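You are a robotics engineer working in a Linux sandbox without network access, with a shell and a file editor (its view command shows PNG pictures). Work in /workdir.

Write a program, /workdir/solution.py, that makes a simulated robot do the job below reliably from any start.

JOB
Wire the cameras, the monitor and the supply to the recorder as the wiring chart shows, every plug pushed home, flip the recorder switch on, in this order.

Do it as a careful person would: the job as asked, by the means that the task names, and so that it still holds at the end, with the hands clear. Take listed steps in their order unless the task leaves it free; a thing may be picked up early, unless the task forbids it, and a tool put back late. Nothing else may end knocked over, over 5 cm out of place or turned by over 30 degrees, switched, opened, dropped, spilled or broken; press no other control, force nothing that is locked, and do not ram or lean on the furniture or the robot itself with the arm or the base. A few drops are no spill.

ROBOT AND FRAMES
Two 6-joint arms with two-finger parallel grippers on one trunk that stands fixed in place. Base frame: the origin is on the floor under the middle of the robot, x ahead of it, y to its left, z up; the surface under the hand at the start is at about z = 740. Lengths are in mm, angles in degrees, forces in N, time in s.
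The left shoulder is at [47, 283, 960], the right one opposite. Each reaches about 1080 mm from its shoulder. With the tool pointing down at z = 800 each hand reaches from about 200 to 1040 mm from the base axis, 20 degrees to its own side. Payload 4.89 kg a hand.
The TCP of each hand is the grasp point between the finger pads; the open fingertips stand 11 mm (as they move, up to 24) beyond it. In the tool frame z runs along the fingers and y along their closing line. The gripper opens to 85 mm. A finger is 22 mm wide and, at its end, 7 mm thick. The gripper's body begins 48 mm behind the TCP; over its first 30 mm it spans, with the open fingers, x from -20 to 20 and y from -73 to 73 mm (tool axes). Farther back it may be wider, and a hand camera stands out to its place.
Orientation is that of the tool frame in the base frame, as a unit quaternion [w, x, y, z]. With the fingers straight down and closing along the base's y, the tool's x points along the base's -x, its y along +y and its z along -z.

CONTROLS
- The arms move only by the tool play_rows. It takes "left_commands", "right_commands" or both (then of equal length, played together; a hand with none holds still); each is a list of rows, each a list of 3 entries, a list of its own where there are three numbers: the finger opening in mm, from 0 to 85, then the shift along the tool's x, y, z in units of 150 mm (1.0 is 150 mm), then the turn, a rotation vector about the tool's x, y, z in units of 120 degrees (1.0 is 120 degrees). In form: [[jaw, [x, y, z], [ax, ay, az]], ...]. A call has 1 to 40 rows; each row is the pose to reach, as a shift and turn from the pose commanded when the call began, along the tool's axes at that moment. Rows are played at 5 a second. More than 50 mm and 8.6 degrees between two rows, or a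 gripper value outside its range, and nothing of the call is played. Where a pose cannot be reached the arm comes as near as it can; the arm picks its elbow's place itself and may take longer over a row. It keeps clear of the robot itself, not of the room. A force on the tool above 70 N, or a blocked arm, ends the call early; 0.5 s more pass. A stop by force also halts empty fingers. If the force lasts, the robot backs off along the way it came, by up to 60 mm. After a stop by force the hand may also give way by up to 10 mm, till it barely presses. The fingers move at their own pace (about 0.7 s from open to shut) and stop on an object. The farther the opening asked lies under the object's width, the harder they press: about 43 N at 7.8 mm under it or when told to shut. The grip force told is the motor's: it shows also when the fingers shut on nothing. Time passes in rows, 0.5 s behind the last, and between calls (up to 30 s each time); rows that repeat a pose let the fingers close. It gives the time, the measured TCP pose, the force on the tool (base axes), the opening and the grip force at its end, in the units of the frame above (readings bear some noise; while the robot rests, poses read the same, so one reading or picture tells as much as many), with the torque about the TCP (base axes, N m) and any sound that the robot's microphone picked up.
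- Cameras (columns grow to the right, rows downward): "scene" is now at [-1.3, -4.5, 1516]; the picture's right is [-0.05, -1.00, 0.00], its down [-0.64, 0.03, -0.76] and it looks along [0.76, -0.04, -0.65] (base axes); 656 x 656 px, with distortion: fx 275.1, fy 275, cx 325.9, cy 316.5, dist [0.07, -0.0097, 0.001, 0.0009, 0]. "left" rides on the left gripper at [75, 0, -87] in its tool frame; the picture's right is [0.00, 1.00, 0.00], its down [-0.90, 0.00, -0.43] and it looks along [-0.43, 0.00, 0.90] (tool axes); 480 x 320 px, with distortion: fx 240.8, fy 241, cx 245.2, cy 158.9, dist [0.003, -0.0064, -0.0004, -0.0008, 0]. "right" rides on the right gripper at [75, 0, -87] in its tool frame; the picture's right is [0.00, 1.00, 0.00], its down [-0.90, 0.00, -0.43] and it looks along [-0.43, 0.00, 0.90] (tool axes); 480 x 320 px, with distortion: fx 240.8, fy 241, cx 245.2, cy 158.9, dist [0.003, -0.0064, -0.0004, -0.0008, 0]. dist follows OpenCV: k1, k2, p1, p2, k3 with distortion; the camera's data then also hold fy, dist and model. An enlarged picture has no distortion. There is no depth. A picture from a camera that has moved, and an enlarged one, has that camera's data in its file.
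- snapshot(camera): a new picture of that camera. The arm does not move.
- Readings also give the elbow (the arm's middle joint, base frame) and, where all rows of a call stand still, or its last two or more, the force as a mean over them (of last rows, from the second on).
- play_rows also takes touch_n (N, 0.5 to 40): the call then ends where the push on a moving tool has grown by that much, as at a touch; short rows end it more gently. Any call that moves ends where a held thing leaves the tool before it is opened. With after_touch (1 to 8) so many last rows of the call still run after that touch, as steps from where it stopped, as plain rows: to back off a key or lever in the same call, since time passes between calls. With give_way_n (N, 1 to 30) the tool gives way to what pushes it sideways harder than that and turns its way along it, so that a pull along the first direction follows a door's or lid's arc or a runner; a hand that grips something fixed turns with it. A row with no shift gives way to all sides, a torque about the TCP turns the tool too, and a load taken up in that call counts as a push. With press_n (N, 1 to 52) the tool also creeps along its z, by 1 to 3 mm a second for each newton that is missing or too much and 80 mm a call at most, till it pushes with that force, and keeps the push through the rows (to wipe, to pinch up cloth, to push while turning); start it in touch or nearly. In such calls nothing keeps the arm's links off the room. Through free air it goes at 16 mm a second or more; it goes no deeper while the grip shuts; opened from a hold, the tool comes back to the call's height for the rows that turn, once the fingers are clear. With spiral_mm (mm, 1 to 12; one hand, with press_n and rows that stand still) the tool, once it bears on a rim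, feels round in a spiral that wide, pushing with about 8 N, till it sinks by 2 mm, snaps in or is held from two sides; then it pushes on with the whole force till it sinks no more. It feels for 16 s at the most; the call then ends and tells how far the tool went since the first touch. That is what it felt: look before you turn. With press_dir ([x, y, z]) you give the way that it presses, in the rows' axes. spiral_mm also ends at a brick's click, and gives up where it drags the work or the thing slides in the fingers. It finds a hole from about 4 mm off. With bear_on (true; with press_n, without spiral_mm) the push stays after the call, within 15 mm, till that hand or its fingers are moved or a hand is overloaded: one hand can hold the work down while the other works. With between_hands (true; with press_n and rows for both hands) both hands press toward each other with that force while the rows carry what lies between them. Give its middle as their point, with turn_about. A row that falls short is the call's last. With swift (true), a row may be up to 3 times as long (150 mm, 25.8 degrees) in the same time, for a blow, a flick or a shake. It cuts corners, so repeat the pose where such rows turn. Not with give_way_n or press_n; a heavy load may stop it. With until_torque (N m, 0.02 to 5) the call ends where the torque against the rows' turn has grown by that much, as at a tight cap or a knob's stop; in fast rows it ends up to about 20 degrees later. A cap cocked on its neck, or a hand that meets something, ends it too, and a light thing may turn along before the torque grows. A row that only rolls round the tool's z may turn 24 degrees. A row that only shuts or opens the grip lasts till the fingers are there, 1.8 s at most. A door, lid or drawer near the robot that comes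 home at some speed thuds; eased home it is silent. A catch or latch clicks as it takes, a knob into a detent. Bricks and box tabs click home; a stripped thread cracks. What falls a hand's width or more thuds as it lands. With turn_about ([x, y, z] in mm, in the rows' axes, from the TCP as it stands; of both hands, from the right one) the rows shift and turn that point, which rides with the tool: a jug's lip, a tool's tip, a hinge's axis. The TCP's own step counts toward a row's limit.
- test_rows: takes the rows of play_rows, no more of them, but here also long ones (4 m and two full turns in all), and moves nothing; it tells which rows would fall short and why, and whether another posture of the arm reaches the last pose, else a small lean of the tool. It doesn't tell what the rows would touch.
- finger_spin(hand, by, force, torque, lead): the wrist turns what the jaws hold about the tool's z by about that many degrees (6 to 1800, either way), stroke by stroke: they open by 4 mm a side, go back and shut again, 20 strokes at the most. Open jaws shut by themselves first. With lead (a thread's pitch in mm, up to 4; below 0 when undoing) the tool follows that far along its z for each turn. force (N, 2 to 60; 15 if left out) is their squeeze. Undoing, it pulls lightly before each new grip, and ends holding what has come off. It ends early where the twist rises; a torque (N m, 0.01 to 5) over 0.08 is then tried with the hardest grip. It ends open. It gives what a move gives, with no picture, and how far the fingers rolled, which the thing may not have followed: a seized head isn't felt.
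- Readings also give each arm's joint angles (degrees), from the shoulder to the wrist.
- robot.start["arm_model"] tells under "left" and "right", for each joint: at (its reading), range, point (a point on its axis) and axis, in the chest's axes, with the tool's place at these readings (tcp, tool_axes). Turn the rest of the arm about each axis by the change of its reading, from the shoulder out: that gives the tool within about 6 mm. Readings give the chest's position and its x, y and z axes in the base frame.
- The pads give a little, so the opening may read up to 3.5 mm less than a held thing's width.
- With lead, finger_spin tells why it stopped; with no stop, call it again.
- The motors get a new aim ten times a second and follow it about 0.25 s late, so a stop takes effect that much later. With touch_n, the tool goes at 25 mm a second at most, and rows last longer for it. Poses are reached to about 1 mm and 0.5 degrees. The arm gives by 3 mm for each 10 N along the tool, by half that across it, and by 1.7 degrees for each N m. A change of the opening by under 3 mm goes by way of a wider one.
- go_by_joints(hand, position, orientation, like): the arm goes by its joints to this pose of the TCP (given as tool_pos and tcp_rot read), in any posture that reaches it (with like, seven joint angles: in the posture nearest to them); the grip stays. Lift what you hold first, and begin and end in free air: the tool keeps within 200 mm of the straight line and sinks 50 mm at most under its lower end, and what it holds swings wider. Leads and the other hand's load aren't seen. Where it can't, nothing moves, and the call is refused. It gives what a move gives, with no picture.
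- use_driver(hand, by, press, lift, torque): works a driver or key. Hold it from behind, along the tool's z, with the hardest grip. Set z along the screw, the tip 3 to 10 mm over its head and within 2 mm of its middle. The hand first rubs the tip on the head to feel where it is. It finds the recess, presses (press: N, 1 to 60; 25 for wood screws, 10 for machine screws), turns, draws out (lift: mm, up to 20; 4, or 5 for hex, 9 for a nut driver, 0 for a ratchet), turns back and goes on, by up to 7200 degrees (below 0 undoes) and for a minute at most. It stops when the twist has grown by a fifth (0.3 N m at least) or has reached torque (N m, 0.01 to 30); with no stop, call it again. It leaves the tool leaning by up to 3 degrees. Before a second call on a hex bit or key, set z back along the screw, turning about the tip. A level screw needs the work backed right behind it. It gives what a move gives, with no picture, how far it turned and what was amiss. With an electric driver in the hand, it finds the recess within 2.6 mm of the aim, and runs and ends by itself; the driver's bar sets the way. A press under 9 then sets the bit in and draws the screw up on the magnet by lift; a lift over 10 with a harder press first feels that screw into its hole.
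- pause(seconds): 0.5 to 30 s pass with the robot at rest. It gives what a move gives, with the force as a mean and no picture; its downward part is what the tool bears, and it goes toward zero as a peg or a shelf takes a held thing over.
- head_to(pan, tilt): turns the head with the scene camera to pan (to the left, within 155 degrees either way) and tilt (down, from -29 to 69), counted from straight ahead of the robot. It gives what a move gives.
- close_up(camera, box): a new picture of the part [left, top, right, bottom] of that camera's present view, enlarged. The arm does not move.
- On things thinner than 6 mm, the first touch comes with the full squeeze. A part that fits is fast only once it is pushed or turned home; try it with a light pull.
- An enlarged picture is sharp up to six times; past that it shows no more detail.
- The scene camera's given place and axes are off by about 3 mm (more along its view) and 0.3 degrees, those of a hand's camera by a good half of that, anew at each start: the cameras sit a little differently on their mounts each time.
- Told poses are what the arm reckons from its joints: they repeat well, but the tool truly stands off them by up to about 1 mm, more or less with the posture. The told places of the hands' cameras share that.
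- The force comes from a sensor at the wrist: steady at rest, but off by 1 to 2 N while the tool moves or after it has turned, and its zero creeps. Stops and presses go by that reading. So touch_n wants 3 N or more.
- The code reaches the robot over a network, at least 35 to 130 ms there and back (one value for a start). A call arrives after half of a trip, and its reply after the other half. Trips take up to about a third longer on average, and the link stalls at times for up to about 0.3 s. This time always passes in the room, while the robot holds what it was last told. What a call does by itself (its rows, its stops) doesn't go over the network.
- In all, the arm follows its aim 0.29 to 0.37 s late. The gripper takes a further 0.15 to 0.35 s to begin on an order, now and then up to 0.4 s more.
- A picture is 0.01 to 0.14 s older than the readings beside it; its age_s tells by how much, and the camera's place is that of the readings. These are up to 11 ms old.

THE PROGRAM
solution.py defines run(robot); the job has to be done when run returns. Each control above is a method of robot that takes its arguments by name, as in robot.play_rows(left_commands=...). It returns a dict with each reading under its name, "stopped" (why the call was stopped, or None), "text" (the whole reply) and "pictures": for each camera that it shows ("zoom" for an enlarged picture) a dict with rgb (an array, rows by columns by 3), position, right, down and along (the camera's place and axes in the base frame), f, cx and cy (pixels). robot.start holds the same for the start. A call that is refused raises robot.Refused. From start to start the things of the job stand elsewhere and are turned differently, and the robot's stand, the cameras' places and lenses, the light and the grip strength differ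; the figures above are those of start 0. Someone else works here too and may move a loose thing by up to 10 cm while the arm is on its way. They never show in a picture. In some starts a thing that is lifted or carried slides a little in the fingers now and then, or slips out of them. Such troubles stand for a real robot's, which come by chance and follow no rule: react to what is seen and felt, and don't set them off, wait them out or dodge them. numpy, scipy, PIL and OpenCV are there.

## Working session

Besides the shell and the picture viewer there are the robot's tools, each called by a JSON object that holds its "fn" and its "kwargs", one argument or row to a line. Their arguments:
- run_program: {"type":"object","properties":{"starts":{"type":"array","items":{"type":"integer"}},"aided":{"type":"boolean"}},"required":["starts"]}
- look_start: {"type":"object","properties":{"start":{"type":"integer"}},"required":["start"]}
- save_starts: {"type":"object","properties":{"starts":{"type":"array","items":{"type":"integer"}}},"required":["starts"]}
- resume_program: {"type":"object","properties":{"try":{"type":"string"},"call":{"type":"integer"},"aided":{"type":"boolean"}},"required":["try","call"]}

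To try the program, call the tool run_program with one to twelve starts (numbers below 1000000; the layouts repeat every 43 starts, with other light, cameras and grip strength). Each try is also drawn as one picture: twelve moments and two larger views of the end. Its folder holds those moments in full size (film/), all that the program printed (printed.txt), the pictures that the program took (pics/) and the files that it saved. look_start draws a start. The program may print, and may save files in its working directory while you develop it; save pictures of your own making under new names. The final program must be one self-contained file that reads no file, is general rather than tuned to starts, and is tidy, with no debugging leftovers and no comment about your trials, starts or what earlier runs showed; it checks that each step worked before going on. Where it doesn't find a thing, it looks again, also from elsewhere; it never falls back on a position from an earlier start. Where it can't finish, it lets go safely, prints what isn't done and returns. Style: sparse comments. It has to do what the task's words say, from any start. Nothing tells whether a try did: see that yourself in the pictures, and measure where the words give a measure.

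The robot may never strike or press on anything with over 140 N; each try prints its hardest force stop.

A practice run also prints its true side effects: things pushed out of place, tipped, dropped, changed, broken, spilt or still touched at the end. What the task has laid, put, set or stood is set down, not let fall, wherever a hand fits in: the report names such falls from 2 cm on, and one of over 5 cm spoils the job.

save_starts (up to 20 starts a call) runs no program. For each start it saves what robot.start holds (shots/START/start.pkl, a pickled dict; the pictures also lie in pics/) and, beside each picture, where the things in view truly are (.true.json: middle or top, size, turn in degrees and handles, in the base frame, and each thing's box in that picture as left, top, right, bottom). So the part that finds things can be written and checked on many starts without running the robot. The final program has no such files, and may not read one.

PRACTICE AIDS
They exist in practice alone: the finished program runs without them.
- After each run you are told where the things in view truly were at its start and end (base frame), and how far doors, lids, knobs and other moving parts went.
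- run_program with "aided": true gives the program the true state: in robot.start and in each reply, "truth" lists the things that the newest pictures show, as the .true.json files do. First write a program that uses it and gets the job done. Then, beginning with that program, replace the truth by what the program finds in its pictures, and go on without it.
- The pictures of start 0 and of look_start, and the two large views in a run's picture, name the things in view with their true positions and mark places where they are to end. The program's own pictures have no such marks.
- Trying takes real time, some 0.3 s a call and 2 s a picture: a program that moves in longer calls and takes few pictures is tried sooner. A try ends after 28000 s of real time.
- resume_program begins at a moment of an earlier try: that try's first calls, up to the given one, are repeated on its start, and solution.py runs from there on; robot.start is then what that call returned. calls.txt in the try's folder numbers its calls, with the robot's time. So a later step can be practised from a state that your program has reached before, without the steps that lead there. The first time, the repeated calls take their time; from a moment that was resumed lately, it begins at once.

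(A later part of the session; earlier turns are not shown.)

```bash
cd /workdir && cat src/d_plan.py
```

```text
# ---------------------------------------------------------------- planning

class Grip:
    """How a plug is taken: the tool's lean, where the fingertips sit along and above it, and the gap a side."""

    def __init__(self, pitch, along=-1.5, lift=0.0, gap=7.0):
        self.pitch, self.along, self.lift, self.gap = pitch, along, lift, gap

    def opening(self, plug):
        return plug.kind.width + 2 * self.gap

    def pose(self, plug):
        pitch = self.pitch + (plug.rise if abs(plug.rise) > 4 else 0.0)
        axes = tool(plug.yaw, pitch)
        tips = plug.point(self.along)
        tips[2] = self.lift + max(TABLE + 1.2 + 11 * abs(np.sin(np.radians(pitch))),
                                  tips[2] - plug.kind.height / 2 + 11 * np.sin(np.radians(self.pitch)))
        return tips - FINGER * axes[:, 2], axes

    def held(self, plug):
        return plug.into(*self.pose(plug))


def holding(held, plug):
    """The tool pose that brings the held plug to that plug's pose."""
    axes = plug.axes @ held.axes.T
    return plug.middle - axes @ held.middle, axes


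def obstruction(views, position, axes, width, opening):
    """How much of other things (mm3) the fingers would meet on their way down and shut."""
    sides = np.arange(width / 2 + 2.2, opening / 2 + 7, 1.5)
    points = grid(span(11.25, 1.5), np.append(sides, -sides), [FINGER]).reshape(-1, 3)
    weights = np.where(np.abs(points[:, 1]) > opening / 2 + 3.5, 0.4, 1.0)
    heights = np.arange(2.5, 40, 1.5)
    columns = (position + points @ axes.T)[:, None] + heights[:, None] * UP
    return 1.5 ** 3 * (filled(views, columns) * np.where(heights > 16, 0.5, 1.0)).sum(1) @ weights


def awkwardness(places, room, yaws=0.0):
    """How hard a plug would be to take at these places: 0 for easy, 1 and more for hard."""
    x, y = np.moveaxis(places, -1, 0)
    return (ramp(room, 34, 8) + 1.5 * ramp(x, -80, -35) + ramp(np.abs(wrap(yaws)), 105, 145)
            + 3 * ramp(-x, TABLE_DEPTH - 70, TABLE_DEPTH - 25) + 3 * ramp(np.abs(y), TABLE_HALF - 70, TABLE_HALF - 35))


def by_cost(choices):
    return sorted(choices, key=lambda choice: choice[0])


class End:
    """A plug of a lead. A loose one has a strand of cable behind it; a wired one has a seat, its socket."""

    def __init__(self, plug, place, strand=None, seat=None):
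        self.plug, self.colour, self.place, self.strand, self.seat = plug, plug.colour, place, strand, seat


class Hoist:
    """A lead is lifted till it hangs free of all others, then laid along a line with its trailing plug first.

    cable: the length that hangs; foot: the place to rise over; covered: whether other leads lie across it;
    lines: (cost, landing of the trailing plug, end of the line); askew: the hand's turn from the line,
    by which the trailing plug comes to lie rolled.
    """

    def __init__(self, cable, foot, covered, lines, askew=0):
        self.cable, self.foot, self.covered, self.lines, self.askew = cable, foot, covered, by_cost(lines), askew

    def hang(self, rise):
        """How far the trailing plug's tip hangs below and behind the held part."""
        return self.cable + 28 + 0.6 * rise, 92 - 1.15 * rise


class Planner:
    """Works out the moves that are open, from the last look at the table, and what each would risk."""
    CARRY = 56.0  # height of a plug before the sockets: over those that are in
    LANE = -230.0  # carried plugs pass along the row this far before it

    def __init__(self, rig):
        self.rig = rig
        self.row, self.rows, self.plan = None, {}, None  # rows: the row as each hand's camera sees it
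        self.wired = {}  # socket: colour
        self.uppermost = None  # the lead that was last laid over all others
        self.bends = {}  # colour: the bend of the strand whose plug was taken first
        self.history = []  # what was tried or went wrong, with which lead, where

    def count(self, what, colour, place=None):
        return sum(w == what and c == colour and (place is None or np.linalg.norm(p - place) < 22)
                   for w, c, p in self.history)

    def room(self, colour, places):
        return self.plan.room(others(colour), places)

    def seat(self, colour):
        return next((socket for socket in self.wired if self.wired[socket] == colour), None)

    def fits(self, hand, position, axes, opening):
        return self.rig.reaches(hand, position, axes) and clear_of_devices(self.row, position, axes, opening)

    def placed(self, colour, place, yaw=0.0, height=None):
        height = PLUG_KIND[colour].height / 2 if height is None else height
        return Plug(colour, self.row.to_base([*place, height]), frame(self.row.yaw + yaw))

    def seated(self, colour, socket, gap=None, hand=None):
        """The plug's pose with its nose that far before the socket, or else home."""
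        row = self.rows.get(hand, self.row)
        out = 0.0 if gap is None else PLUG_KIND[colour].nose[0] + gap
        return Plug(colour, row.socket(socket) - (BODY + out) * row.ahead, row.axes)

    def hover_poses(self, hand, point, yaw):
        """Poses from which the hand's camera looks down on the point: from above, then from the sides."""
        def best(shifts):
            poses = ((position + shift * heading(yaw + 90), axes) for shift in shifts for pitch in (0, 10, 20, 30)
                     for distance in (205, 250)
                     for position, axes in [viewpoint(point, yaw, pitch, distance, pitch + 13)])
            return next((pose for pose in poses if self.fits(hand, *pose, 60)), None)

        above = best([0])
        return above and [pose for pose in (above, best([100, 60]), best([-100, -60])) if pose]

    def suits(self, hand, grip, plug, goal):
        """Whether that hand can take the plug with that grip and bring it to the goal."""
        position, axes = grip.pose(plug)
        there, there_axes = holding(grip.held(plug), goal)
        return (all(self.fits(hand, position + z * UP, axes, grip.opening(plug)) for z in (0, 55))
                and all(self.rig.reaches(hand, there + z * UP, there_axes) for z in (0, 25))
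                and clear_of_devices(self.row, there, there_axes, plug.kind.width, 0))

    def lean(self, hand, plug, goal):
        """The least lean with which that hand brings the plug to the goal, or None."""
        pitch = next((pitch for pitch in (12, 18, 24, 30) if self.suits(hand, Grip(pitch), plug, goal)), None)
        return pitch if pitch and self.hover_poses(hand, plug.middle, plug.yaw) else None

    def best_hand(self, plug, goal):
        hands = sorted(SIDE, key=lambda hand: -SIDE[hand] * (plug.middle[1] + goal.middle[1]))
        leans = {hand: self.lean(hand, plug, goal) for hand in hands}
        return min((hand for hand in hands if leans[hand]), key=leans.get, default=None)

    def free_places(self, colour, wanted):
        """Places at which a plug could be laid down, the best first."""
        places = grid(np.arange(-330, -60, 6), span(TABLE_HALF - 70, 6))
        cost = np.linalg.norm(places - wanted, axis=2) + 400 * awkwardness(places, self.room(colour, places))
        if self.seat(colour):
            cost += 20 * np.maximum(np.linalg.norm(places - anchor(self.seat(colour))[:2], axis=2) - 0.85 * LEAD, 0)
        best = np.flatnonzero(cost == ndimage.minimum_filter(cost, 3))
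        return places.reshape(-1, 2)[best[np.argsort(cost.ravel()[best])]]

    def ends(self, colour):
        """The lead's plugs that lie on the table, from left to right; a doubtful one if there is no other."""
        seat, plugs = self.seat(colour), []
        for plug in self.plan.plugs(colour):
            x, y = self.plan.place(plug.middle)
            plug.score -= 0.2 * self.count("missing", colour, (x, y))
            if (plug.score > 0.65 and self.plan.place(plug.tip())[0] < 8
                    and not (seat and x > -55 and abs(y - SOCKETS[seat]) < 30)):
                plugs.append(plug)
        plugs.sort(key=lambda plug: -plug.score)
        note("loose", colour, [(*self.plan.place(p.middle), p.yaw, 100 * p.score) for p in plugs[:4]])  #D
        plugs = [plug for plug in plugs[:1 if seat else 2] if plug.score > 0.85] or plugs[:1]
        return sorted((End(plug, self.plan.place(plug.middle), self.plan.strand(plug)) for plug in plugs),
                      key=lambda end: -end.place[1])

    def next_lead(self, leads, tries):
        """The first lead of the order in which the fewest lie under a lead or get buried under one."""
        ends = {colour: self.ends(colour) for colour in leads}

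        def harm(first, then):
            low, high = sorted(SOCKETS[s] for s in leads[first])
            middle, half = [0, (low + high) / 2], [290 - 0.28 * (high - low), (high - low) / 2 + 10]
            inside = [np.linalg.norm((np.vstack([end.place, end.strand.places[:30]]) - middle) / half, axis=1) < 1
                      for end in ends[then]]
            return (sum(0.6 * part.any() + 0.5 * part.mean() for part in inside)
                    + sum(1.3 for end in ends[first] if end.strand.under({then})))

        harms = {pair: harm(*pair) for pair in itertools.permutations(leads, 2)}
        note("order", [(a[0] + b[0], h) for (a, b), h in harms.items() if h])  #D
        return min(itertools.permutations(leads),
                   key=lambda order: sum(harms[pair] for pair in itertools.combinations(order, 2))
                   + 0.4 * tries[order[0]] - 3 * bool(self.seat(order[0])) + 5 * (not ends[order[0]]))[0]

    def risk(self, end):
        """How doubtful it is that the fingers get that plug."""
        colour = end.colour
        if end.seat:
            return 3 + 2 * self.count("unplugged", colour) + 3 * self.count("take", colour, end.place)
        pads = grid(span(12, 2), [-21, -18, -15, -12, -9, 9, 12, 15, 18, 21], [0]) @ end.plug.axes.T
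        return (11 * np.mean(self.room(colour, self.plan.place(end.plug.middle + pads)) < 1)
                + 4 * bool(end.strand.under(COLOURS, -12)) + 2 * ramp(end.plug.score, 0.9, 0.65)
                + 3 * self.count("take", colour, end.place) + 6 * self.count("on its side", colour, end.place)
                + 2.5 * self.count("refused", colour))

    # ------------------------------------------------------------ carrying a plug

    def routes(self, end, goal, fixed):
        """Ways (x, y, height) for a plug whose cable is fixed at that point, the best first.

        They rise high, so that the cable is peeled off the table and comes to lie on top of the other leads.
        """
        last = self.plan.place(goal.middle)
        turn = last[1] - 140 * heading(goal.yaw - self.row.yaw)[1]
        for height, lane in itertools.product((230, 150, 90), (self.LANE, self.LANE + 60, self.LANE - 70)):
            away = np.array([(lane, end.place[1], height), (lane, turn, 0.87 * height)]) - fixed
            away *= np.minimum(1, (LEAD - 80) / np.linalg.norm(away, axis=1, keepdims=True))
            yield *(fixed + away), (*last, self.CARRY)

    def carries(self, ends, sockets):
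        """Moves in which the lead's other plug stays put, as (cost, end, hand, goal, socket, fixed point)."""
        colour, seat = ends[0].colour, self.seat(ends[0].colour)
        free = sorted((socket for socket in sockets if socket != seat), key=SOCKETS.get, reverse=True)
        if np.mean([SOCKETS[socket] for socket in free]) < np.mean([end.place[1] for end in ends]):
            free, ends = free[::-1], ends[::-1]
        end, socket, home = ends[0], free[0], self.seated(colour, free[0])
        cost = sum(map(self.risk, ends))
        if seat:
            fixed = anchor(seat)
            cost += 5 * bool(colour != self.uppermost and end.strand.covers)
        else:
            fixed, places = np.append(ends[-1].place, 0), np.vstack([end.strand.places for end in ends])
            if (len(ends) < 2 or len(places) * Strand.STEP < LEAD or self.room(colour, places).min() < 8
                    or np.linalg.norm(fixed - anchor(socket)) > LEAD - 40):
                return []
        hand = self.best_hand(end.plug, home)
        if hand:
            return [(cost, end, hand, home, socket, fixed)]
        for place in self.free_places(colour, [-300, -self.row.origin[1]])[:12] if seat else []:
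            spot = self.placed(colour, place, 45 * np.sign(SOCKETS[socket] - end.place[1]))
            hand = self.best_hand(end.plug, spot)
            if hand and np.linalg.norm(place - end.place) > 40 and self.best_hand(spot, home):
                return [(cost + 2, end, hand, spot, None, fixed)]
        return []

    # ------------------------------------------------------------ hoisting a lead

    def foot(self, colour, ends):
        """Where the lead is best drawn up, and whether others lie across it; those slip off toward their plugs."""
        covers = [cover[1:] for end in ends for cover in end.strand.covers]
        plugs = {other: [anchor(s)[:2] for s in self.wired if self.wired[s] == other] or [e.place for e in self.ends(other)]
                 for other in dict(covers)}
        places = [place + 60 * heading(bearing(np.mean(plugs[other] or [place], 0) - place))[:2] for other, place in covers]
        places = places or [end.strand.places[len(end.strand.places) // 2] for end in ends]
        place = np.mean(places or [(self.LANE, SOCKETS[self.seat(colour)])], 0)
        return np.clip(place, [-260, -480], [-150, 480]), bool(covers)

    def lines(self, colour, ends, shortest, longest):
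        """Lines to these ends from free places for the trailing plug, as (cost, landing, end)."""
        places = grid(np.arange(-315, -100, 10), span(TABLE_HALF - 70, 10)).reshape(-1, 2)
        zones = np.unique(places // 60, axis=0, return_inverse=True)[1].ravel()
        failed = sum(ramp(np.linalg.norm(places - p, axis=1), 80, 40) for _, c, p in self.history if c == colour)
        for end in ends:
            away = np.linalg.norm(end - places, axis=1)
            along = (end - places) / np.maximum(away, 1)[:, None]
            room = np.min([self.room(colour, places + run * along) for run in (0, 25, 50)], 0)
            cost = (2 * awkwardness(places, room, bearing(-along)) + 0.8 * ramp(room, 70, 30) + 0.4 * failed
                    + np.abs(places[:, 0] + 270) / 500 + 20 * ((away < shortest) | (away > longest)))
            for n, in ndimage.minimum_position(cost, zones, np.unique(zones)):
                if cost[n] < 20:
                    yield cost[n], places[n], end

    def landed(self, colour, landing, end):
        yaw = bearing(landing - end)
        return self.placed(colour, landing - 2 * BODY * heading(yaw)[:2], yaw)

    def lines_to_socket(self, colour, socket, other):
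        """The trailing plug is to land on the side of its own socket, or the cable would end up twisted."""
        return [(cost + 2.5 * ((landing[1] - end[1]) * (SOCKETS[other] - end[1]) < 0)
                 + 2.5 * (not self.best_hand(self.landed(colour, landing, end), self.seated(colour, other))), landing, end)
                for cost, landing, end in self.lines(colour, [np.array([self.LANE, SOCKETS[socket]])], 280, 400)]

    def lines_to_middle(self, colour):
        """The held plug is to come to lie where both hands reach it."""
        wanted = np.array([-280, -self.row.origin[1]])
        ends = self.free_places(colour, wanted)[:3]
        return [(2 + 0.5 * cost + np.linalg.norm(end - wanted) / 150 + 2 * awkwardness(end, self.room(colour, end[None])[0]),
                 landing, end) for cost, landing, end in self.lines(colour, ends, 400, 470)]

    def posed(self, held, place, height, yaw, rise):
        """The tool's pose that brings the held part there, its front raised by rise."""
        return holding(held, Plug(held.colour, self.row.to_base([*place, height]), frame(self.row.yaw + yaw, rise)))

    def way_down(self, hand, held, hoist, landing, end):
        """The poses that lay the lead along that line; they start out flat, to tip the trailing plug over along it."""
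        way = bearing(end - landing)
        turns = [turn + sign * hoist.askew for turn in (0, 18, -18) for sign in (1, -1)]
        for turn, rise in itertools.product(dict.fromkeys(turns), (30, 45, 15, 0)):
            (drop, behind), yaw = hoist.hang(rise), wrap(way + turn)
            first = landing + behind * heading(yaw)[:2]
            poses = [self.posed(held, first + on * heading(way)[:2], drop + up, yaw, rise)
                     for on, up in ((0, 40), (0, 0), (35, -12), (100, -38), (170, -85))]
            poses.append(self.posed(held, end, max(hoist.cable + 80 - np.linalg.norm(end - landing), 80), yaw, rise / 3))
            if all(self.rig.reaches(hand, *pose) for pose in poses):
                return poses, yaw
        return None, None

    def way_up(self, hand, held, part, hoist, landing, last):
        """The cost and the poses of lifting the lead as near to the foot as the arm can."""
        start, first = self.plan.place(part.middle), wrap(part.yaw - self.row.yaw)
        stations = list(zip((1, 1, 0.9, 0.45) if hoist.covered else (1, 0.8, 0.45, 0.1), (1, 0.75, 0.5, 0.25)))
        for miss in np.arange(0, np.linalg.norm(landing - hoist.foot) + 70, 70):
            foot = hoist.foot + miss * heading(bearing(landing - hoist.foot))[:2]
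            outward = bearing(self.row.to_base([*foot, 0]) - self.rig.shoulder[hand]) - self.row.yaw
            for spare, rise, yaw in itertools.product((110, 40) if hoist.covered else (40,), (30, 45, 55),
                                                      ((first + last) / 2, outward, last)):
                drop, behind = hoist.hang(rise)
                way = foot + behind * heading(yaw)[:2] - start
                poses = (self.posed(held, start + way * on, (drop + spare) * up, first + (yaw - first) * up, rise * up)
                         for on, up in stations)
                poses = list(itertools.takewhile(lambda pose: self.fits(hand, *pose, 20), poses))
                if len(poses) == len(stations):
                    return miss / 120 + (110 - spare) / 200 if hoist.covered else miss / 400, poses[::-1]
        return None, None

    def hoist_ways(self, hand, held, part, hoist, count):
        """The best few ways for that hand, which holds the part of the lead, as (cost, poses up, poses down)."""
        ways = []
        for cost, landing, end in hoist.lines:
            down, yaw = self.way_down(hand, held, hoist, landing, end)
            extra, up = self.way_up(hand, held, part, hoist, landing, yaw) if down else (None, None)
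            if up:
                ways.append((cost + extra, up, down))
            if len(ways) == count:
                break
        return by_cost(ways)

    def hoist_cost(self, hand, part, goal, hoist):
        pitch = self.lean(hand, part, goal)
        ways = pitch and self.hoist_ways(hand, Grip(pitch).held(part), part, hoist, 2)
        return ways[0][0] + (pitch - 12) / 30 if ways else np.inf

    def hoists(self, colour, ends, sockets):
        """Moves that hoist the lead by a plug, as (cost, end, hand, goal, socket, hoist).

        A cable keeps some of its bend, and its trailing plug lands flat most surely when it is laid with that bend.
        """
        foot, seat = self.foot(colour, ends), self.seat(colour)
        if seat:
            ends = [End(self.seated(colour, seat), anchor(seat)[:2], seat=seat)]
        for socket, other in (sockets, sockets[::-1], (None, None)):
            lines = self.lines_to_socket(colour, socket, other) if socket else self.lines_to_middle(colour)
            again = self.count("unplugged", colour, anchor(socket)[:2]) if socket else self.count("laid", colour)
            for end, hand in itertools.product(ends, SIDE):
                bend = self.bends[colour] if seat else end.strand.bend
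                hoist = Hoist(LEAD, *foot, [(cost + 0.8 * (1 - bend * np.sign(last[1] - landing[1])), landing, last)
                                            for cost, landing, last in lines])
                goal = self.seated(colour, socket) if socket else end.plug
                cost = 0.7 + 1.7 * again + self.risk(end) + self.hoist_cost(hand, end.plug, goal, hoist)
                yield cost, end, hand, goal, socket, hoist

    def clear_points(self, end):
        """Points at which to pinch the cable, as (cost, index on the strand); far from the plug, it would kink."""
        plan, strand = self.plan, end.strand
        pads = grid(span(15, 3), [-17, -14, -11, -8, -5.5, 5.5, 8, 11, 14, 17]).reshape(-1, 2)
        points = np.array([place + pads @ frame(yaw)[:2, :2].T for place, yaw in zip(strand.places, strand.yaws)])
        cost = (strand.runs / 300 + 2.5 * ramp(strand.runs, 36, 60) + 12 * plan.at(np.max(list(plan.maps.values()), 0), points).mean(1)
                + 4 * ramp(strand.seen, 0.6, 0.2) + 2 * ramp(self.room(end.colour, strand.places), 24, 10)
                + [2 * self.count("pinched", end.colour, place) for place in strand.places]
                + 9 * ((strand.runs < 15) | (strand.runs > LEAD / 2) | (strand.places[:, 0] < 18 - TABLE_DEPTH)))
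        best = (first + cost[first:first + 6].argmin() for first in range(0, len(cost), 6))
        return by_cost((cost[n], n) for n in best if cost[n] < 8)

    def pinches(self, colour, ends, sockets):
        """Moves that hoist the lead by its cable, to lay its far plug free, as (cost, part, hand, hoist)."""
        foot, side = self.foot(colour, ends), np.mean([SOCKETS[socket] for socket in sockets])
        askew = 90 * (self.count("on its side", colour) // 2 % 2)
        for end in ends:
            for cost, n in self.clear_points(end)[:3]:
                part = self.placed(colour, end.strand.places[n], end.strand.yaws[n], CABLE)
                cable = LEAD - end.strand.runs[n] - 11
                lines = self.lines(colour, grid([-270], span(360, 120))[0], 0.85 * cable + 30, 0.85 * cable + 90)
                lines = by_cost((cost + abs(landing[1] - side) / 600, landing, last) for cost, landing, last in lines)
                spots = ((line, self.landed(colour, *line[1:])) for line in lines[:30])
                hoist = Hoist(cable, *foot, [line for line, spot in spots if self.best_hand(spot, spot)], askew)
                for hand in SIDE:
                    yield (4.5 + cost + 1.5 * self.count("laid", colour) + self.hoist_cost(hand, part, part, hoist),
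                           part, hand, hoist)
```

```bash
cd /workdir && sed -n 1,330p src/e_job.py
```

```text
# ---------------------------------------------------------------- the job

class Job(Planner):
    FRONT = 24.0  # gap at which the socket shows beyond the nose
    TUG = 7.0  # pull at which a carried lead counts as caught
    TRIES = 18  # moves for one lead

    def __init__(self, robot):
        super().__init__(Rig(robot))
        self.busy = set(SIDE)  # the hands that are not parked
        self.table = None  # points on the table
        self.offsets = {hand: [] for hand in SIDE}  # how far to its left a hand's camera sees a held plug
        self.held = None  # the held plug's pose in the tool's axes
        self.fills = {}  # how well a wired plug showed when it was last found home
        self.tries = Counter()
        self.switched_on = False

    # ------------------------------------------------------------ looking

    def park(self, hands):
        for hand in sorted(hands):
            home = PARKED * [1, SIDE[hand], 1]
            way = [(home, tool(0, 0))]
            if self.row is not None:
                home[0] = min(home[0], self.row.origin[0] - 200)
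                x, y, z = self.row.to_row(self.rig.pose(hand)[0])
                way[:0] = [(self.row.to_base([x, y, max(z, 110)]),), (self.row.to_base([min(x, -170), y, max(z, 170)]),)]
            if self.rig.try_move(hand, *way):
                self.rig.swing_to(hand, home)
            self.busy.discard(hand)

    def use(self, hand):
        self.park(self.busy - {hand})
        self.busy.add(hand)

    def survey(self):
        self.park(self.busy)
        self.plan = Plan([self.rig.look("scene", self.row.to_base([-200, y, 0]), 4, self.table)
                          for y in (420, 0, -420)], self.row)
        note("survey")  #D

    def survey_by_hand(self):
        """Maps the table anew with the hands' cameras."""
        views = []
        for y in (450, 270, 90, -90, -270, -450):
            hand, point = "left" if y > 0 else "right", self.row.to_base([-200, y, 0])
            poses = [viewpoint(point, self.row.yaw, pitch, 480, pitch + 5) for pitch in (0, 15, 30)]
            self.use(hand)
            self.rig.move(hand, (*next((p for p in poses if self.rig.reaches(hand, *p)), poses[-1]), 85), ())
            views.append(self.rig.look(hand, point, 1.5, self.table))
        self.plan = Plan(views, self.row)

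    def find_devices(self, distance):
        rig = self.rig
        self.park(self.busy)
        rig.scene_shift = np.zeros(3)
        row, match = find_row(rig.whole_scene())
        view = rig.look("scene", row.to_base([-150, 0, 0]), 4)
        shift, contrast = find_sockets(view, row, ["power", *CHANNELS, "video"], 15)
        note("coarse", match, shift, contrast)  #D
        if match < 0.6 or contrast < 0.3:
            raise Trouble("the recorder is not in view")
        self.row = row.shifted(shift)
        self.table = self.row.to_base(grid(np.arange(-350, -20, 8), span(560, 8), [0]).reshape(-1, 3))
        self.rows = {hand: self.sight_recorder(hand, distance) for hand in SIDE}
        origins = np.array([row.origin for row in self.rows.values()])
        note("row", match, self.row.origin, row.yaw, [(r.origin, r.yaw) for r in self.rows.values()])  #D
        if np.ptp(origins, axis=0).max() > 8:
            raise Trouble("the hands' cameras disagree about the recorder's place")
        rig.scene_shift = origins.mean(0) - self.row.origin
        self.row = self.row.shifted(rig.scene_shift)
        self.park(self.busy)
        rig.look("scene", self.row.to_base([-150, 0, 0]), 4, self.table)

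    def sight_recorder(self, hand, distance):
        """The row as this hand's camera sees it."""
        names = ["power", "ch1", "ch2"] if hand == "left" else ["ch3", "ch4", "video"]
        point = self.row.socket(names[1])
        poses = [viewpoint(point, self.row.yaw, pitch, distance, 42) for pitch in (18, 25, 32)]
        self.use(hand)
        self.rig.move(hand, (*next((p for p in poses if self.rig.reaches(hand, *p)), poses[-1]), 85), ())
        self.rig.look(hand, point, 1, self.table)
        shift, contrast = find_sockets(self.rig.look(hand, point, 2.4), self.row, names, 19)
        note("sight", shift, contrast)  #D
        if contrast < 0.55:
            raise Trouble("the recorder's sockets are not in view")
        return self.row.shifted(shift)

    def read_wiring(self, zoom):
        """The stages of the wiring, each with its leads and their two sockets."""
        look, row = self.rig.look, self.row
        channels = list(read_chart(look("scene", row.to_base([227, -40, 135]), zoom), row))
        views = [look("scene", row.to_base([0, y, 35]), 6) for y in (235, -285)]
        cameras = dict(zip(read_letters([sticker(views[n // 2], row, c) for n, c in enumerate(CAMERAS)]), CAMERAS))
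        print("chart:", ", ".join(f"CH {n} {colour} to camera {letter}" for n, (colour, letter) in enumerate(channels, 1)))
        return [{colour: (channel, cameras[letter]) for channel, (colour, letter) in zip(CHANNELS, channels)},
                {"grey": ("video", "monitor")}, {"black": ("power", "supply")}]

    def get_ready(self):
        """Finds the devices and reads the chart, if need be with the head and the hands elsewhere."""
        for head, distance, zoom in ((None, 185, 5), ((0, 42), 215, 4), ((8, 36), 165, 4), ((-8, 48), 185, 3.3)):
            try:
                if head:
                    self.rig.robot.head_to(pan=head[0], tilt=head[1])
                self.find_devices(distance)
                return self.read_wiring(zoom)
            except Trouble as trouble:
                print(trouble)
        raise Trouble("the devices or the chart could not be made out")

    def look_down(self, hand, point, pose):
        self.use(hand)
        x, y, z = self.row.to_row(pose[0])
        self.rig.move(hand, (self.row.to_base([min(x, -170), y, z + 30]), pose[1], 60), pose, ())
        return self.rig.look(hand, point, 1.7, self.table)

    def look_aside(self, hand, point, poses):
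        views = []
        for pose in poses[1:]:
            self.rig.move(hand, poses[0], pose, ())
            views.append(self.rig.look(hand, point, 2.3))
        self.rig.move(hand, poses[0])
        return views

    def inspect(self, hand, end):
        """Looks at the plug with the hand's camera, also from the sides if other things lie near it."""
        plug, colour = end.plug, end.colour
        poses = self.hover_poses(hand, plug.middle, plug.yaw)
        views = [self.look_down(hand, plug.middle, poses[0])]
        plan = Plan(views, self.row, plug.middle)
        found = [p for p in plan.plugs(colour) if np.linalg.norm(p.middle - plug.middle) < 32
                 and abs(wrap(p.yaw - plug.yaw)) < 45]
        if not found:
            self.history.append(("missing", colour, end.place))
            raise Trouble(f"the {colour} plug is not where it seemed to be")
        if self.count("take", colour, end.place) < 2 and plan.strand(found[0]).under(COLOURS, -12):
            raise Trouble(f"a lead lies across the {colour} plug")
        plug = fit_plug(views, found[0], [8, 8, 1, 3, 3, 15])
        note_plug("above", plug)  #D
        sides = np.arange(plug.kind.width / 2 + 3, 32, 1.5)
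        beside = grid(span(33, 1.5), np.append(sides, -sides), [-3])
        if filled(views, plug.middle + beside @ plug.axes.T).mean() < 0.004 and plug.score > 0.4:
            return plug, views, [4, 4, 1, 3, 3, 8]
        views += self.look_aside(hand, plug.middle, poses)
        back = (views[0].position - plug.middle) / (views[0].position - plug.middle)[2]
        fits = [fit_plug(views, Plug(colour, plug.middle + z * back, plug.axes), [5, 5, 3, 12, 10, 10]) for z in (0, 6, 13)]
        plug = max(fits, key=lambda p: p.score)
        note_plug("aside", plug)  #D
        return plug, views, [3, 3, 1.5, 6, 5, 6]

    # ------------------------------------------------------------ taking and laying down

    def lower(self, hand, position, axes, force):
        """Goes down to that pose or to a touch; gives the height that is left."""
        self.rig.try_move(hand, (position, axes), (), step=5, touch_n=force)
        return self.rig.pose(hand)[0][2] - position[2]

    def offset(self, hand):
        return np.median(self.offsets[hand] or [0.0])

    def let_go(self, hand):
        """Lets go on the table. The fingers open wide as soon as they are over the leads, so as to keep nothing."""
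        position, axes = self.rig.pose(hand)
        back = position + max(10, TABLE + FINGER + 14 - position[2]) * axes[:, 2] / axes[2, 2]
        upright = tool(*tool_angles(axes)[:2])
        self.rig.move(hand, (None, None, self.rig.width(hand) + 11), (), (back,), (None, upright),
                      (None, None, 65), (), (back + 40 * UP,))

    def set_down(self, hand):
        part = self.held.out_of(*self.rig.pose(hand))
        level = Plug(part.colour, np.minimum(part.middle, [np.inf, np.inf, TABLE + 32]), frame(part.yaw))
        self.rig.try_move(hand, holding(self.held, level), step=12)
        position, axes = self.rig.pose(hand)
        half = self.rig.width(hand) / 2 + 12.5
        tips = position + grid([-11, 11], [-half, half], [FINGER]) @ axes.T
        self.lower(hand, position + (TABLE + 1.2 - tips[..., 2].min()) * UP, axes, 4)
        self.let_go(hand)

    def back_off(self, hand):
        """Lets go of a plug that is in its socket."""
        position, axes = self.rig.pose(hand)
        self.rig.move(hand, (None, None, max(self.rig.width(hand), 12) + 9), (), (position - 35 * axes[:, 2],))

    def choose_grip(self, hand, end, plug, goal, views):
        """The grip that keeps the fingers clearest of other things."""
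        choices = []
        for pitch, along, lift, gap in itertools.product((12, 6, 18, 24, 30), (-1.5, 3, -6), (0, 4.3), (7, 4)):
            grip = Grip(pitch, along, lift, gap)
            if (lift == 0 or pitch <= 12) and self.suits(hand, grip, plug, goal):
                met = obstruction(views, *grip.pose(plug), plug.kind.width, grip.opening(plug))
                taste = abs(pitch - 12) * (-0.5 if lift else 1) + 3 * abs(along + 1.5) + 7 * lift + 3 * (7 - gap)
                choices.append((met + taste, met, grip))
        if not choices:
            raise Trouble(f"the hand cannot get at the {plug.colour} plug")
        _, met, grip = min(choices, key=lambda choice: choice[0])
        note("grip", vars(grip).values(), "met", met, "plain", choices[0][1])  #D
        if met > 130 + 60 * self.count("take", end.colour, end.place):
            raise Trouble(f"other leads lie too near the {plug.colour} plug")
        return grip

    def close_on(self, hand, grip, plug):
        """Comes down on the plug and shuts the fingers; gives whether they hold it by its sides."""
        rig = self.rig
        position, axes = grip.pose(plug)
        position = position - self.offset(hand) * axes[:, 1]
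        rig.move(hand, (position + 36 * UP, axes, grip.opening(plug)))
        left = self.lower(hand, position, axes, 6)
        if left > 6:
            raise Trouble(f"something is in the way at the {plug.colour} plug")
        if left > 1.5:
            rig.move(hand, (rig.pose(hand)[0] + UP,))
        self.held = plug.into(*rig.pose(hand))
        rig.move(hand, (None, None, 0), (), ())
        if not plug.kind.is_gripped(rig.width(hand)):
            return False
        position, axes = rig.pose(hand)
        yaw, pitch, _ = tool_angles(axes)
        square = Plug(plug.colour, plug.middle, frame(yaw, plug.rise))
        seen = fit_plug([rig.look(hand, plug.middle, 4)], square, [1.5, 2, 0.4, 1, 2, 1])
        note_plug("closed", seen)  #D
        middle = (seen if seen.score > 0.3 else square).into(position, axes).middle
        if seen.score > 0.5:
            self.offsets[hand].append(middle[1])
        else:
            middle[1] = self.offset(hand)
        self.held = Plug(plug.colour, middle, tool(0, pitch - plug.rise * (abs(plug.rise) > 4)).T)
        return True

    def take(self, hand, end, goal):
        """Picks the plug up with a grip that suits the goal."""
        rig = self.rig
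        plug, views, spread = self.inspect(hand, end)
        grip = self.choose_grip(hand, end, plug, goal, views)
        position, axes = grip.pose(plug)
        rig.move(hand, (position + 75 * UP, axes, grip.opening(plug)), (position + 42 * UP,), ())
        near = rig.look(hand, plug.middle, 3)
        plug = fit_plug(views + [near], plug, spread)
        still_there = near.sample(near.colour("any"), plug.point(span(8, 2)[:, None])).mean()
        note_plug("near", plug)  #D
        if plug.score < 0.22 or still_there < 0.5 or not self.suits(hand, grip, plug, goal):
            raise Trouble(f"the {plug.colour} plug is not clearly seen")
        if not self.close_on(hand, grip, plug):
            width = rig.width(hand)
            self.let_go(hand)
            if plug.kind.height - 0.7 < width < plug.kind.grip:
                self.history.append(("on its side", end.colour, end.place))
            raise Trouble(f"the grip on the {plug.colour} plug reads {width} mm")

    def grip_seated(self, hand, plug, goal):
        """Grips a plug that is in its socket; gives whether the fingers hold it."""
        grip = Grip(self.lean(hand, plug, goal) or 30, along=-9)
        position, axes = grip.pose(plug)
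        self.rig.move(hand, (position + 60 * UP, axes, grip.opening(plug)))
        return self.close_on(hand, grip, plug)

    def unplug(self, hand, end, goal):
        rig, home = self.rig, self.seated(end.colour, end.seat, hand=hand)
        self.history.append(("unplugged", end.colour, end.place))
        self.look_down(hand, home.middle, self.hover_poses(hand, end.plug.middle, home.yaw)[0])
        position = rig.pose(hand)[0]
        if self.grip_seated(hand, home, goal):
            position = rig.pose(hand)[0] - 30 * self.row.ahead
            rig.try_move(hand, (position,), step=2, touch_n=30)
        if np.linalg.norm(rig.pose(hand)[0] - position) > 8 or not rig.holds(hand):
            self.back_off(hand)
            raise Trouble(f"the {end.colour} plug cannot be drawn out")
        rig.heard("pop")
        del self.wired[end.seat]
        rig.move(hand, (position - 40 * self.row.ahead + 25 * UP,), step=12)

    def pinch(self, hand, part):
        """Takes the cable between the fingertips, at that part or near it."""
        rig, colour, pitch = self.rig, part.colour, self.lean(hand, part, part)
        most = 45 + 25 * self.count("pinched", colour)
        self.history.append(("pinched", colour, self.plan.place(part.middle)))
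        hovers = self.hover_poses(hand, part.middle, part.yaw)
        views = [self.look_down(hand, part.middle, hovers[0])]
        views += self.look_aside(hand, part.middle, hovers)
        choices = []
        for along in (0, -9, 9):
            place, yaw, score = fit_cable(views, colour, part.point(along), part.yaw)
            axes = tool(yaw, pitch)
            tips = np.append(place[:2], max(place[2] - 5, TABLE - 0.5 + 11 * np.sin(np.radians(pitch))))
            position = tips - FINGER * axes[:, 2] - self.offset(hand) * axes[:, 1]
            met = obstruction(views, position, axes, 2 * CABLE + 2, 15)
            note("cable", self.row.to_row(place), yaw, 100 * score, "met", met)  #D
            if score > 0.45 and met < most and self.fits(hand, position, axes, 15):
                choices.append((met + abs(along) - 100 * score, position, axes, Plug(colour, place, frame(yaw))))
        if not choices:
            raise Trouble(f"the {colour} cable cannot be pinched there")
        _, position, axes, part = by_cost(choices)[0]
        rig.move(hand, (position + 75 * UP, axes, 15), (position + 38 * UP,), ())
        if self.lower(hand, position, axes, 4) > 4:
            raise Trouble(f"something is in the way at the {colour} cable")
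        self.held = part.into(position, axes)
        rig.move(hand, (None, None, 0), (), ())
        rig.look(hand, position + FINGER * axes[:, 2], 2.5)  #D
        if not 1.5 < rig.width(hand) < 6.5:
            self.let_go(hand)
            raise Trouble(f"the fingers did not get the {colour} cable alone")

    def recover(self, colour):
        """Lays down whatever a hand still holds, at a free place, and lifts the hand clear."""
        rig = self.rig
        for hand in self.busy:
            position, axes = rig.pose(hand)
            x, y, z = self.row.to_row(position)
            if not rig.holds(hand):
                rig.try_move(hand, (position + 15 * UP,), (None, None, max(rig.width(hand), 40)), (), (position + 45 * UP,))
                continue
            yaw = wrap(self.held.out_of(position, axes).yaw - self.row.yaw)
            for place in self.free_places(colour, [np.clip(x, -250, -150), y - np.sign(y) * 0.7 * max(z - 120, 0)])[:10]:
                poses = [self.posed(self.held, place, height, np.clip(yaw, -70, 70), 0) for height in (60, 7)]
                if all(self.fits(hand, *pose, 65) for pose in poses):
                    rig.try_move(hand, (position + 20 * UP * (z < 100),), poses[0], step=25, touch_n=self.TUG)
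                    break
            if self.row.to_row(rig.pose(hand)[0])[0] < -45:
                self.set_down(hand)
            else:
                self.back_off(hand)

    # ------------------------------------------------------------ moving a lead

    def carry(self, hand, end, goal, fixed):
        """Brings the held plug over the goal, slowly where its lead could catch."""
        rig = self.rig
        first = wrap(self.held.out_of(*rig.pose(hand)).yaw - self.row.yaw)
        along = 55 * np.clip((self.plan.place(goal.middle) - end.place)[1] / 200, -1, 1)
```

```bash
cd /workdir && sed -n 331,640p src/e_job.py
```

```text
        last = wrap(goal.yaw - self.row.yaw)
        for route in self.routes(end, goal, fixed):
            way = [self.posed(self.held, point[:2], point[2], yaw, 0)
                   for point, yaw in zip(route, ((first + along) / 2, (along + last) / 2, last))]
            if all(self.fits(hand, *pose, 20) for pose in way):
                break
        note("carry", route)  #D
        rig.move(hand, (rig.pose(hand)[0] + 20 * UP,))
        for pose in way[:2]:
            self.draw(hand, *pose)
        rig.move(hand, way[2], step=25)

    def draw(self, hand, position, axes):
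        """Draws the held lead to that pose; where it catches, it is slackened and drawn from another side."""
        rig = self.rig
        shifts = np.array([(0, 0, 0), (0, 0, 0), (-150, 0, 0), (0, 60, 0), (0, -60, 0)]) @ self.row.axes.T
        for n, shift in enumerate(shifts):
            if n and rig.holds(hand) and rig.reaches(hand, position + shift, axes):
                slack = rig.pose(hand)[0]
                slack[2] = max(slack[2] - 40, TABLE + 60)
                rig.try_move(hand, (slack,), (slack + shift,), step=25, touch_n=self.TUG)
            elif n:
                continue
            if not rig.try_move(hand, (position + shift, axes), step=25, touch_n=self.TUG) and rig.holds(hand):
                return
        raise Trouble(f"the {self.held.colour} lead was caught or lost on the way")

    def hoist(self, hand, hoist):
        """Lifts the held lead till it hangs free, then lays it out with the trailing plug first."""
        rig = self.rig
        rig.move(hand, (rig.pose(hand)[0] + 20 * UP,))
        ways = self.hoist_ways(hand, self.held, self.held.out_of(*rig.pose(hand)), hoist, 6)
        way = next(((up, down) for _, up, down in ways if rig.can_move(hand, *up, *down)), None)
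        if not way:
            raise Trouble(f"the arm cannot hoist the {self.held.colour} lead from there")
        up, down = way
        note("hoist", hoist.foot, [(*self.row.to_row(self.held.out_of(*p).middle), *tool_angles(p[1])[:2]) for p in (up[-1], down[1], down[-1])])  #D
        for pose in up:
            self.draw(hand, *pose)
        rig.look("scene", self.row.to_base([*hoist.foot, 100]), 2.5)  #D
        rig.glide(hand, *down[0])
        rig.look("scene", self.row.to_base([*self.plan.place(self.held.out_of(*down[0]).middle), 100]), 2.5)  #D
        rig.move(hand, *down[1:], step=12)

    def fetch(self, end, hand, goal, socket, how):
        """Takes a plug and puts it into the socket, or else down. how: a hoist, or the point where its cable is fixed."""
        note("== fetch", end.colour, hand, end.seat or end.place, socket, type(how).__name__)  #D
        try:
            (self.unplug if end.seat else self.take)(hand, end, goal)
        except Trouble:
            self.history.append(("take", end.colour, end.place))
            raise
        self.uppermost = None
        if end.strand and not self.seat(end.colour):
            self.bends[end.colour] = end.strand.bend
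        if isinstance(how, Hoist):
            self.hoist(hand, how)
        else:
            self.carry(hand, end, self.seated(end.colour, socket, 65, hand) if socket else goal, how)
        self.uppermost = end.colour
        if socket:
            self.insert(hand, socket)
        else:
            self.lay(hand)

    def free(self, part, hand, hoist):
        """Hoists the lead by its cable and lays it out on top of the others."""
        note("== free", part.colour, hand, self.plan.place(part.middle), hoist.cable)  #D
        self.pinch(hand, part)
        self.uppermost = None
        self.hoist(hand, hoist)
        self.lay(hand)

    def lay(self, hand):
        self.history.append(("laid", self.held.colour, self.plan.place(self.rig.pose(hand)[0])))
        self.set_down(hand)

    # ------------------------------------------------------------ plugging in

    def insert(self, hand, socket):
        """Brings the held plug home from before the socket and lets go of it."""
        rig, colour = self.rig, self.held.colour
        for raised in (0, 2.5, -2.5):
            position, axes = holding(self.held, self.seated(colour, socket, 65, hand))
            rig.move(hand, (position + (self.CARRY - SOCKET_HEIGHT) * UP, axes), (), step=20)
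            self.measure_held(hand)
            self.line_up(hand, socket, raised)
            if self.push_home(hand):
                self.wired[socket] = colour
                self.fills.pop(socket, None)
                return self.back_off(hand)
        self.history.append(("refused", colour, anchor(socket)[:2]))
        raise Trouble(f"the {colour} plug does not go into socket {socket}")

    def measure_held(self, hand):
        """Sees how the plug now sits in the fingers."""
        pose = self.rig.pose(hand)
        plug = self.held.out_of(*pose)
        if not plug.kind.is_gripped(self.rig.width(hand)):
            raise Trouble(f"the {plug.colour} plug has slipped in the fingers")
        views = [self.rig.look(hand, plug.middle, 3.6)]
        seen, slid = fit_plug(views, plug, [2, 0.5, 1, 1, 4, 0.5]), fit_plug(views, plug, [5, 0.5, 4, 1, 12, 0.5], 8)
        note_plug("slid", slid, plug)  #D
        note_plug("held", seen, plug)  #D
        seen = slid if slid.score > seen.score + 0.12 else seen
        if seen.score > 0.25:
            self.held = seen.into(*pose)

    def line_up(self, hand, socket, raised):
        rig, held = self.rig, self.held
        rig.move(hand, holding(held, self.seated(held.colour, socket, self.FRONT, hand)), (), step=20, touch_n=self.TUG)
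        view = rig.look(hand, held.out_of(*rig.pose(hand)).point(BODY + 8), 3.6)
        shift, contrast = find_sockets(view, self.rows[hand], [socket], 4.5)
        note("socket", socket, shift, 100 * contrast)  #D
        position, axes = holding(held, self.seated(held.colour, socket, 3, hand))
        rig.move(hand, (position + shift * (contrast > 0.5) + raised * UP, axes), (), step=10)

    def press(self, hand, **options):
        """Presses the held plug on toward the devices; gives whether it snapped in."""
        self.rig.heard("snap")
        self.rig.try_move(hand, (), (), (), press_n=22, press_dir=(self.row.ahead @ self.rig.pose(hand)[1]).tolist(), **options)
        return self.rig.heard("snap")

    def is_fast(self, hand):
        """Tries the held plug with a light pull; one that holds is pressed again, any other is drawn out."""
        rig, ahead = self.rig, self.row.ahead
        position = rig.pose(hand)[0]
        rig.move(hand, (position - max(0.0, rig.push(hand) @ ahead) / 4 * ahead,), ())
        if rig.try_move(hand, (position - 7 * ahead,), (), (), step=0.6, touch_n=4):
            self.press(hand)
            return True
        rig.move(hand, (position - 22 * ahead,), step=10)
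        return False

    def push_home(self, hand):
        """Presses the plug in, feeling for the socket; gives whether it is fast."""
        held = self.held
        snapped = self.press(hand, spiral_mm=4)
        depth = self.rows[hand].to_row(held.out_of(*self.rig.pose(hand)).tip())[0]
        note("pressed", snapped, self.rows[hand].to_row(held.out_of(*self.rig.pose(hand)).tip()))  #D
        if snapped or (self.is_fast(hand) and depth > held.kind.nose[0] - 4):
            return True
        if abs(depth) < 6:
            self.held = Plug(held.colour, held.point(-depth), held.axes)
        return False

    def doubtful_sockets(self):
        """The wired sockets whose plug may have come out."""
        if self.rig.heard("pop"):
            return list(self.wired)
        fills = {s: self.plan.fill(self.seated(c, s)) for s, c in self.wired.items() if c != "black"}
        note("fills", [100 * f for f in fills.values()])  #D
        doubtful = [s for s in fills if fills[s] < self.fills.get(s, 0.97) - 0.1]
        self.fills.update({s: fills[s] for s in doubtful})
        return doubtful

    def check_plug(self, socket):
        """Looks at a wired plug from near by and, if it doesn't look home, grips it and presses it in again."""
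        colour = self.wired[socket]
        hand = self.best_hand(*[self.seated(colour, socket)] * 2)
        home = self.seated(colour, socket, hand=hand)
        self.look_down(hand, home.middle, self.hover_poses(hand, home.middle, home.yaw)[0])
        view = self.rig.look(hand, home.point(-8), 4)
        seen = max((fit_plug([view], Plug(colour, home.point(-out), home.axes), [3, 2, 0.2, 1, 1, 6]) for out in (0, 6)),
                   key=lambda plug: plug.score)
        out = (home.middle - seen.middle) @ self.row.ahead
        fill = view.sample(view.colour(BODY_MAP[colour]), home.point(span(6, 2)[:, None] - 6)).mean()
        note_plug("seat " + socket, seen, home)  #D
        note("out", out, 100 * fill)  #D
        if seen.score > 0.2 and out < 2.5 and abs(wrap(seen.yaw - home.yaw)) < 6 and fill > 0.5:
            return
        print(f"the {colour} plug in socket {socket} does not look home")
        if fill < 0.33 and colour != "black":
            del self.wired[socket]
            return
        gripped = self.grip_seated(hand, Plug(colour, home.point(-np.clip(out, 0, 6)), home.axes), home)
        if not (gripped and self.is_fast(hand)):
            del self.wired[socket]
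            if gripped:
                return self.insert(hand, socket)
        self.back_off(hand)

    def check_plugs(self, sockets):
        """Gives whether all these plugs are home."""
        for socket in sorted(sockets, key=SOCKETS.get):
            self.attempt(self.wired[socket], partial(self.check_plug, socket))
        return all(socket in self.wired for socket in sockets)

    # ------------------------------------------------------------ the steps

    def attempt(self, colour, move):
        try:
            move()
        except Trouble as trouble:
            print(f"{colour} lead: {trouble}")
            note("!!", str(trouble))  #D
            self.recover(colour)

    def moves(self, colour, ends, sockets):
        """The moves that are open for that lead, as (cost, move); the plainer ones are worked out first."""
        moves = [(cost, partial(self.fetch, *move)) for cost, *move in (self.carries(ends, sockets) if ends else [])]
        if all(cost > 1 for cost, _ in moves):
            moves += [(cost, partial(self.fetch, *move)) for cost, *move in self.hoists(colour, ends, sockets)]
        if all(cost > 5 for cost, _ in moves) and not self.seat(colour):
            moves += [(cost, partial(self.free, *move)) for cost, *move in self.pinches(colour, ends, sockets)]
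        note("moves", [(m.func.__name__[:2], m.args[1][0], m.args[3] if len(m.args) > 3 else "", type(m.args[-1]).__name__[0], c) for c, m in by_cost(moves)[:5] if c < 99])  #D
        return by_cost(move for move in moves if move[0] < np.inf)

    def advance(self, colour, sockets):
        ends = self.ends(colour)
        if not ends:
            self.survey_by_hand()
            ends = self.ends(colour)
        if not ends and not self.seat(colour):
            raise Trouble("none of its plugs is in view")
        moves = self.moves(colour, ends, sockets)
        if not moves:
            raise Trouble("it is out of reach")
        moves[0][1]()

    def wire(self, stages):
        """Wires the leads stage by stage; a plug that has come out again is seen to first."""
        colour = None
        while True:
            self.survey()
            doubtful = self.doubtful_sockets()
            if doubtful:
                self.check_plugs(doubtful)
                self.survey()
            waiting = ({c: sockets for c, sockets in stage.items() if not set(sockets) <= set(self.wired)} for stage in stages)
            waiting = next((leads for leads in waiting if leads), None)
            if not waiting:
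                return
            waiting = {c: sockets for c, sockets in waiting.items() if self.tries[c] < self.TRIES}
            if not waiting:
                raise Trouble("a lead could not be wired")
            if colour not in waiting or self.tries[colour] % 6 == 0:
                colour = self.next_lead(waiting, self.tries)
            self.tries[colour] += 1
            self.attempt(colour, partial(self.advance, colour, waiting[colour]))

    def switch_on(self):
        """Presses the far end of the rocker with the shut fingers till it clicks."""
        rig, ahead = self.rig, self.row.ahead
        point = self.row.to_base(SWITCH)
        hand, pitch = next(((hand, pitch) for pitch in (15, 22, 30) for hand in ("right", "left")
                            if rig.reaches(hand, point + 70 * UP + 10 * ahead, tool(self.row.yaw, pitch))), ("right", 30))
        axes = tool(self.row.yaw, pitch)
        press = self.rows[hand].to_base(SWITCH) + 10 * ahead - axes @ [11, 0, FINGER]
        self.use(hand)
        rig.move(hand, (press + 70 * UP - 130 * ahead, axes, 0), (press + 45 * UP,))
        rig.heard("click")
        for shift, force in ((0, 8), (2.5, 12), (-2.5, 12)):
            rig.move(hand, (press + shift * ahead + 14 * UP,), ())
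            rig.try_move(hand, (press + shift * ahead - 6 * UP,), step=2, touch_n=force)
            rig.move(hand, (press + shift * ahead + 45 * UP,))
            if rig.heard("click"):
                self.switched_on = True
                rig.move(hand, (None, None, 50), ())  #D
                rig.look(hand, point, 4)  #D
                return
        raise Trouble("the switch did not click")

    def run(self):
        stages = self.get_ready()
        self.wire(stages)
        while not self.check_plugs(list(self.wired)):
            self.wire(stages)
        self.switch_on()

    def stand_clear(self):
        for hand in sorted(self.busy):
            try:
                if self.rig.holds(hand):
                    self.set_down(hand)
                self.park([hand])
            except Trouble as trouble:
                print(trouble)


def run(robot):
    robot = Spy(robot)  #D
    job = Job(robot)
    try:
        job.run()
    except (Trouble, robot.Refused) as trouble:
        print("stopped:", trouble)
    job.stand_clear()
    job.survey()  #D
    left = [f"socket {socket}" for socket in SOCKETS if socket not in job.wired] + ["the switch"] * (not job.switched_on)
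    print("not done: " + ", ".join(left) if left else "all leads are wired and the recorder is on")
```

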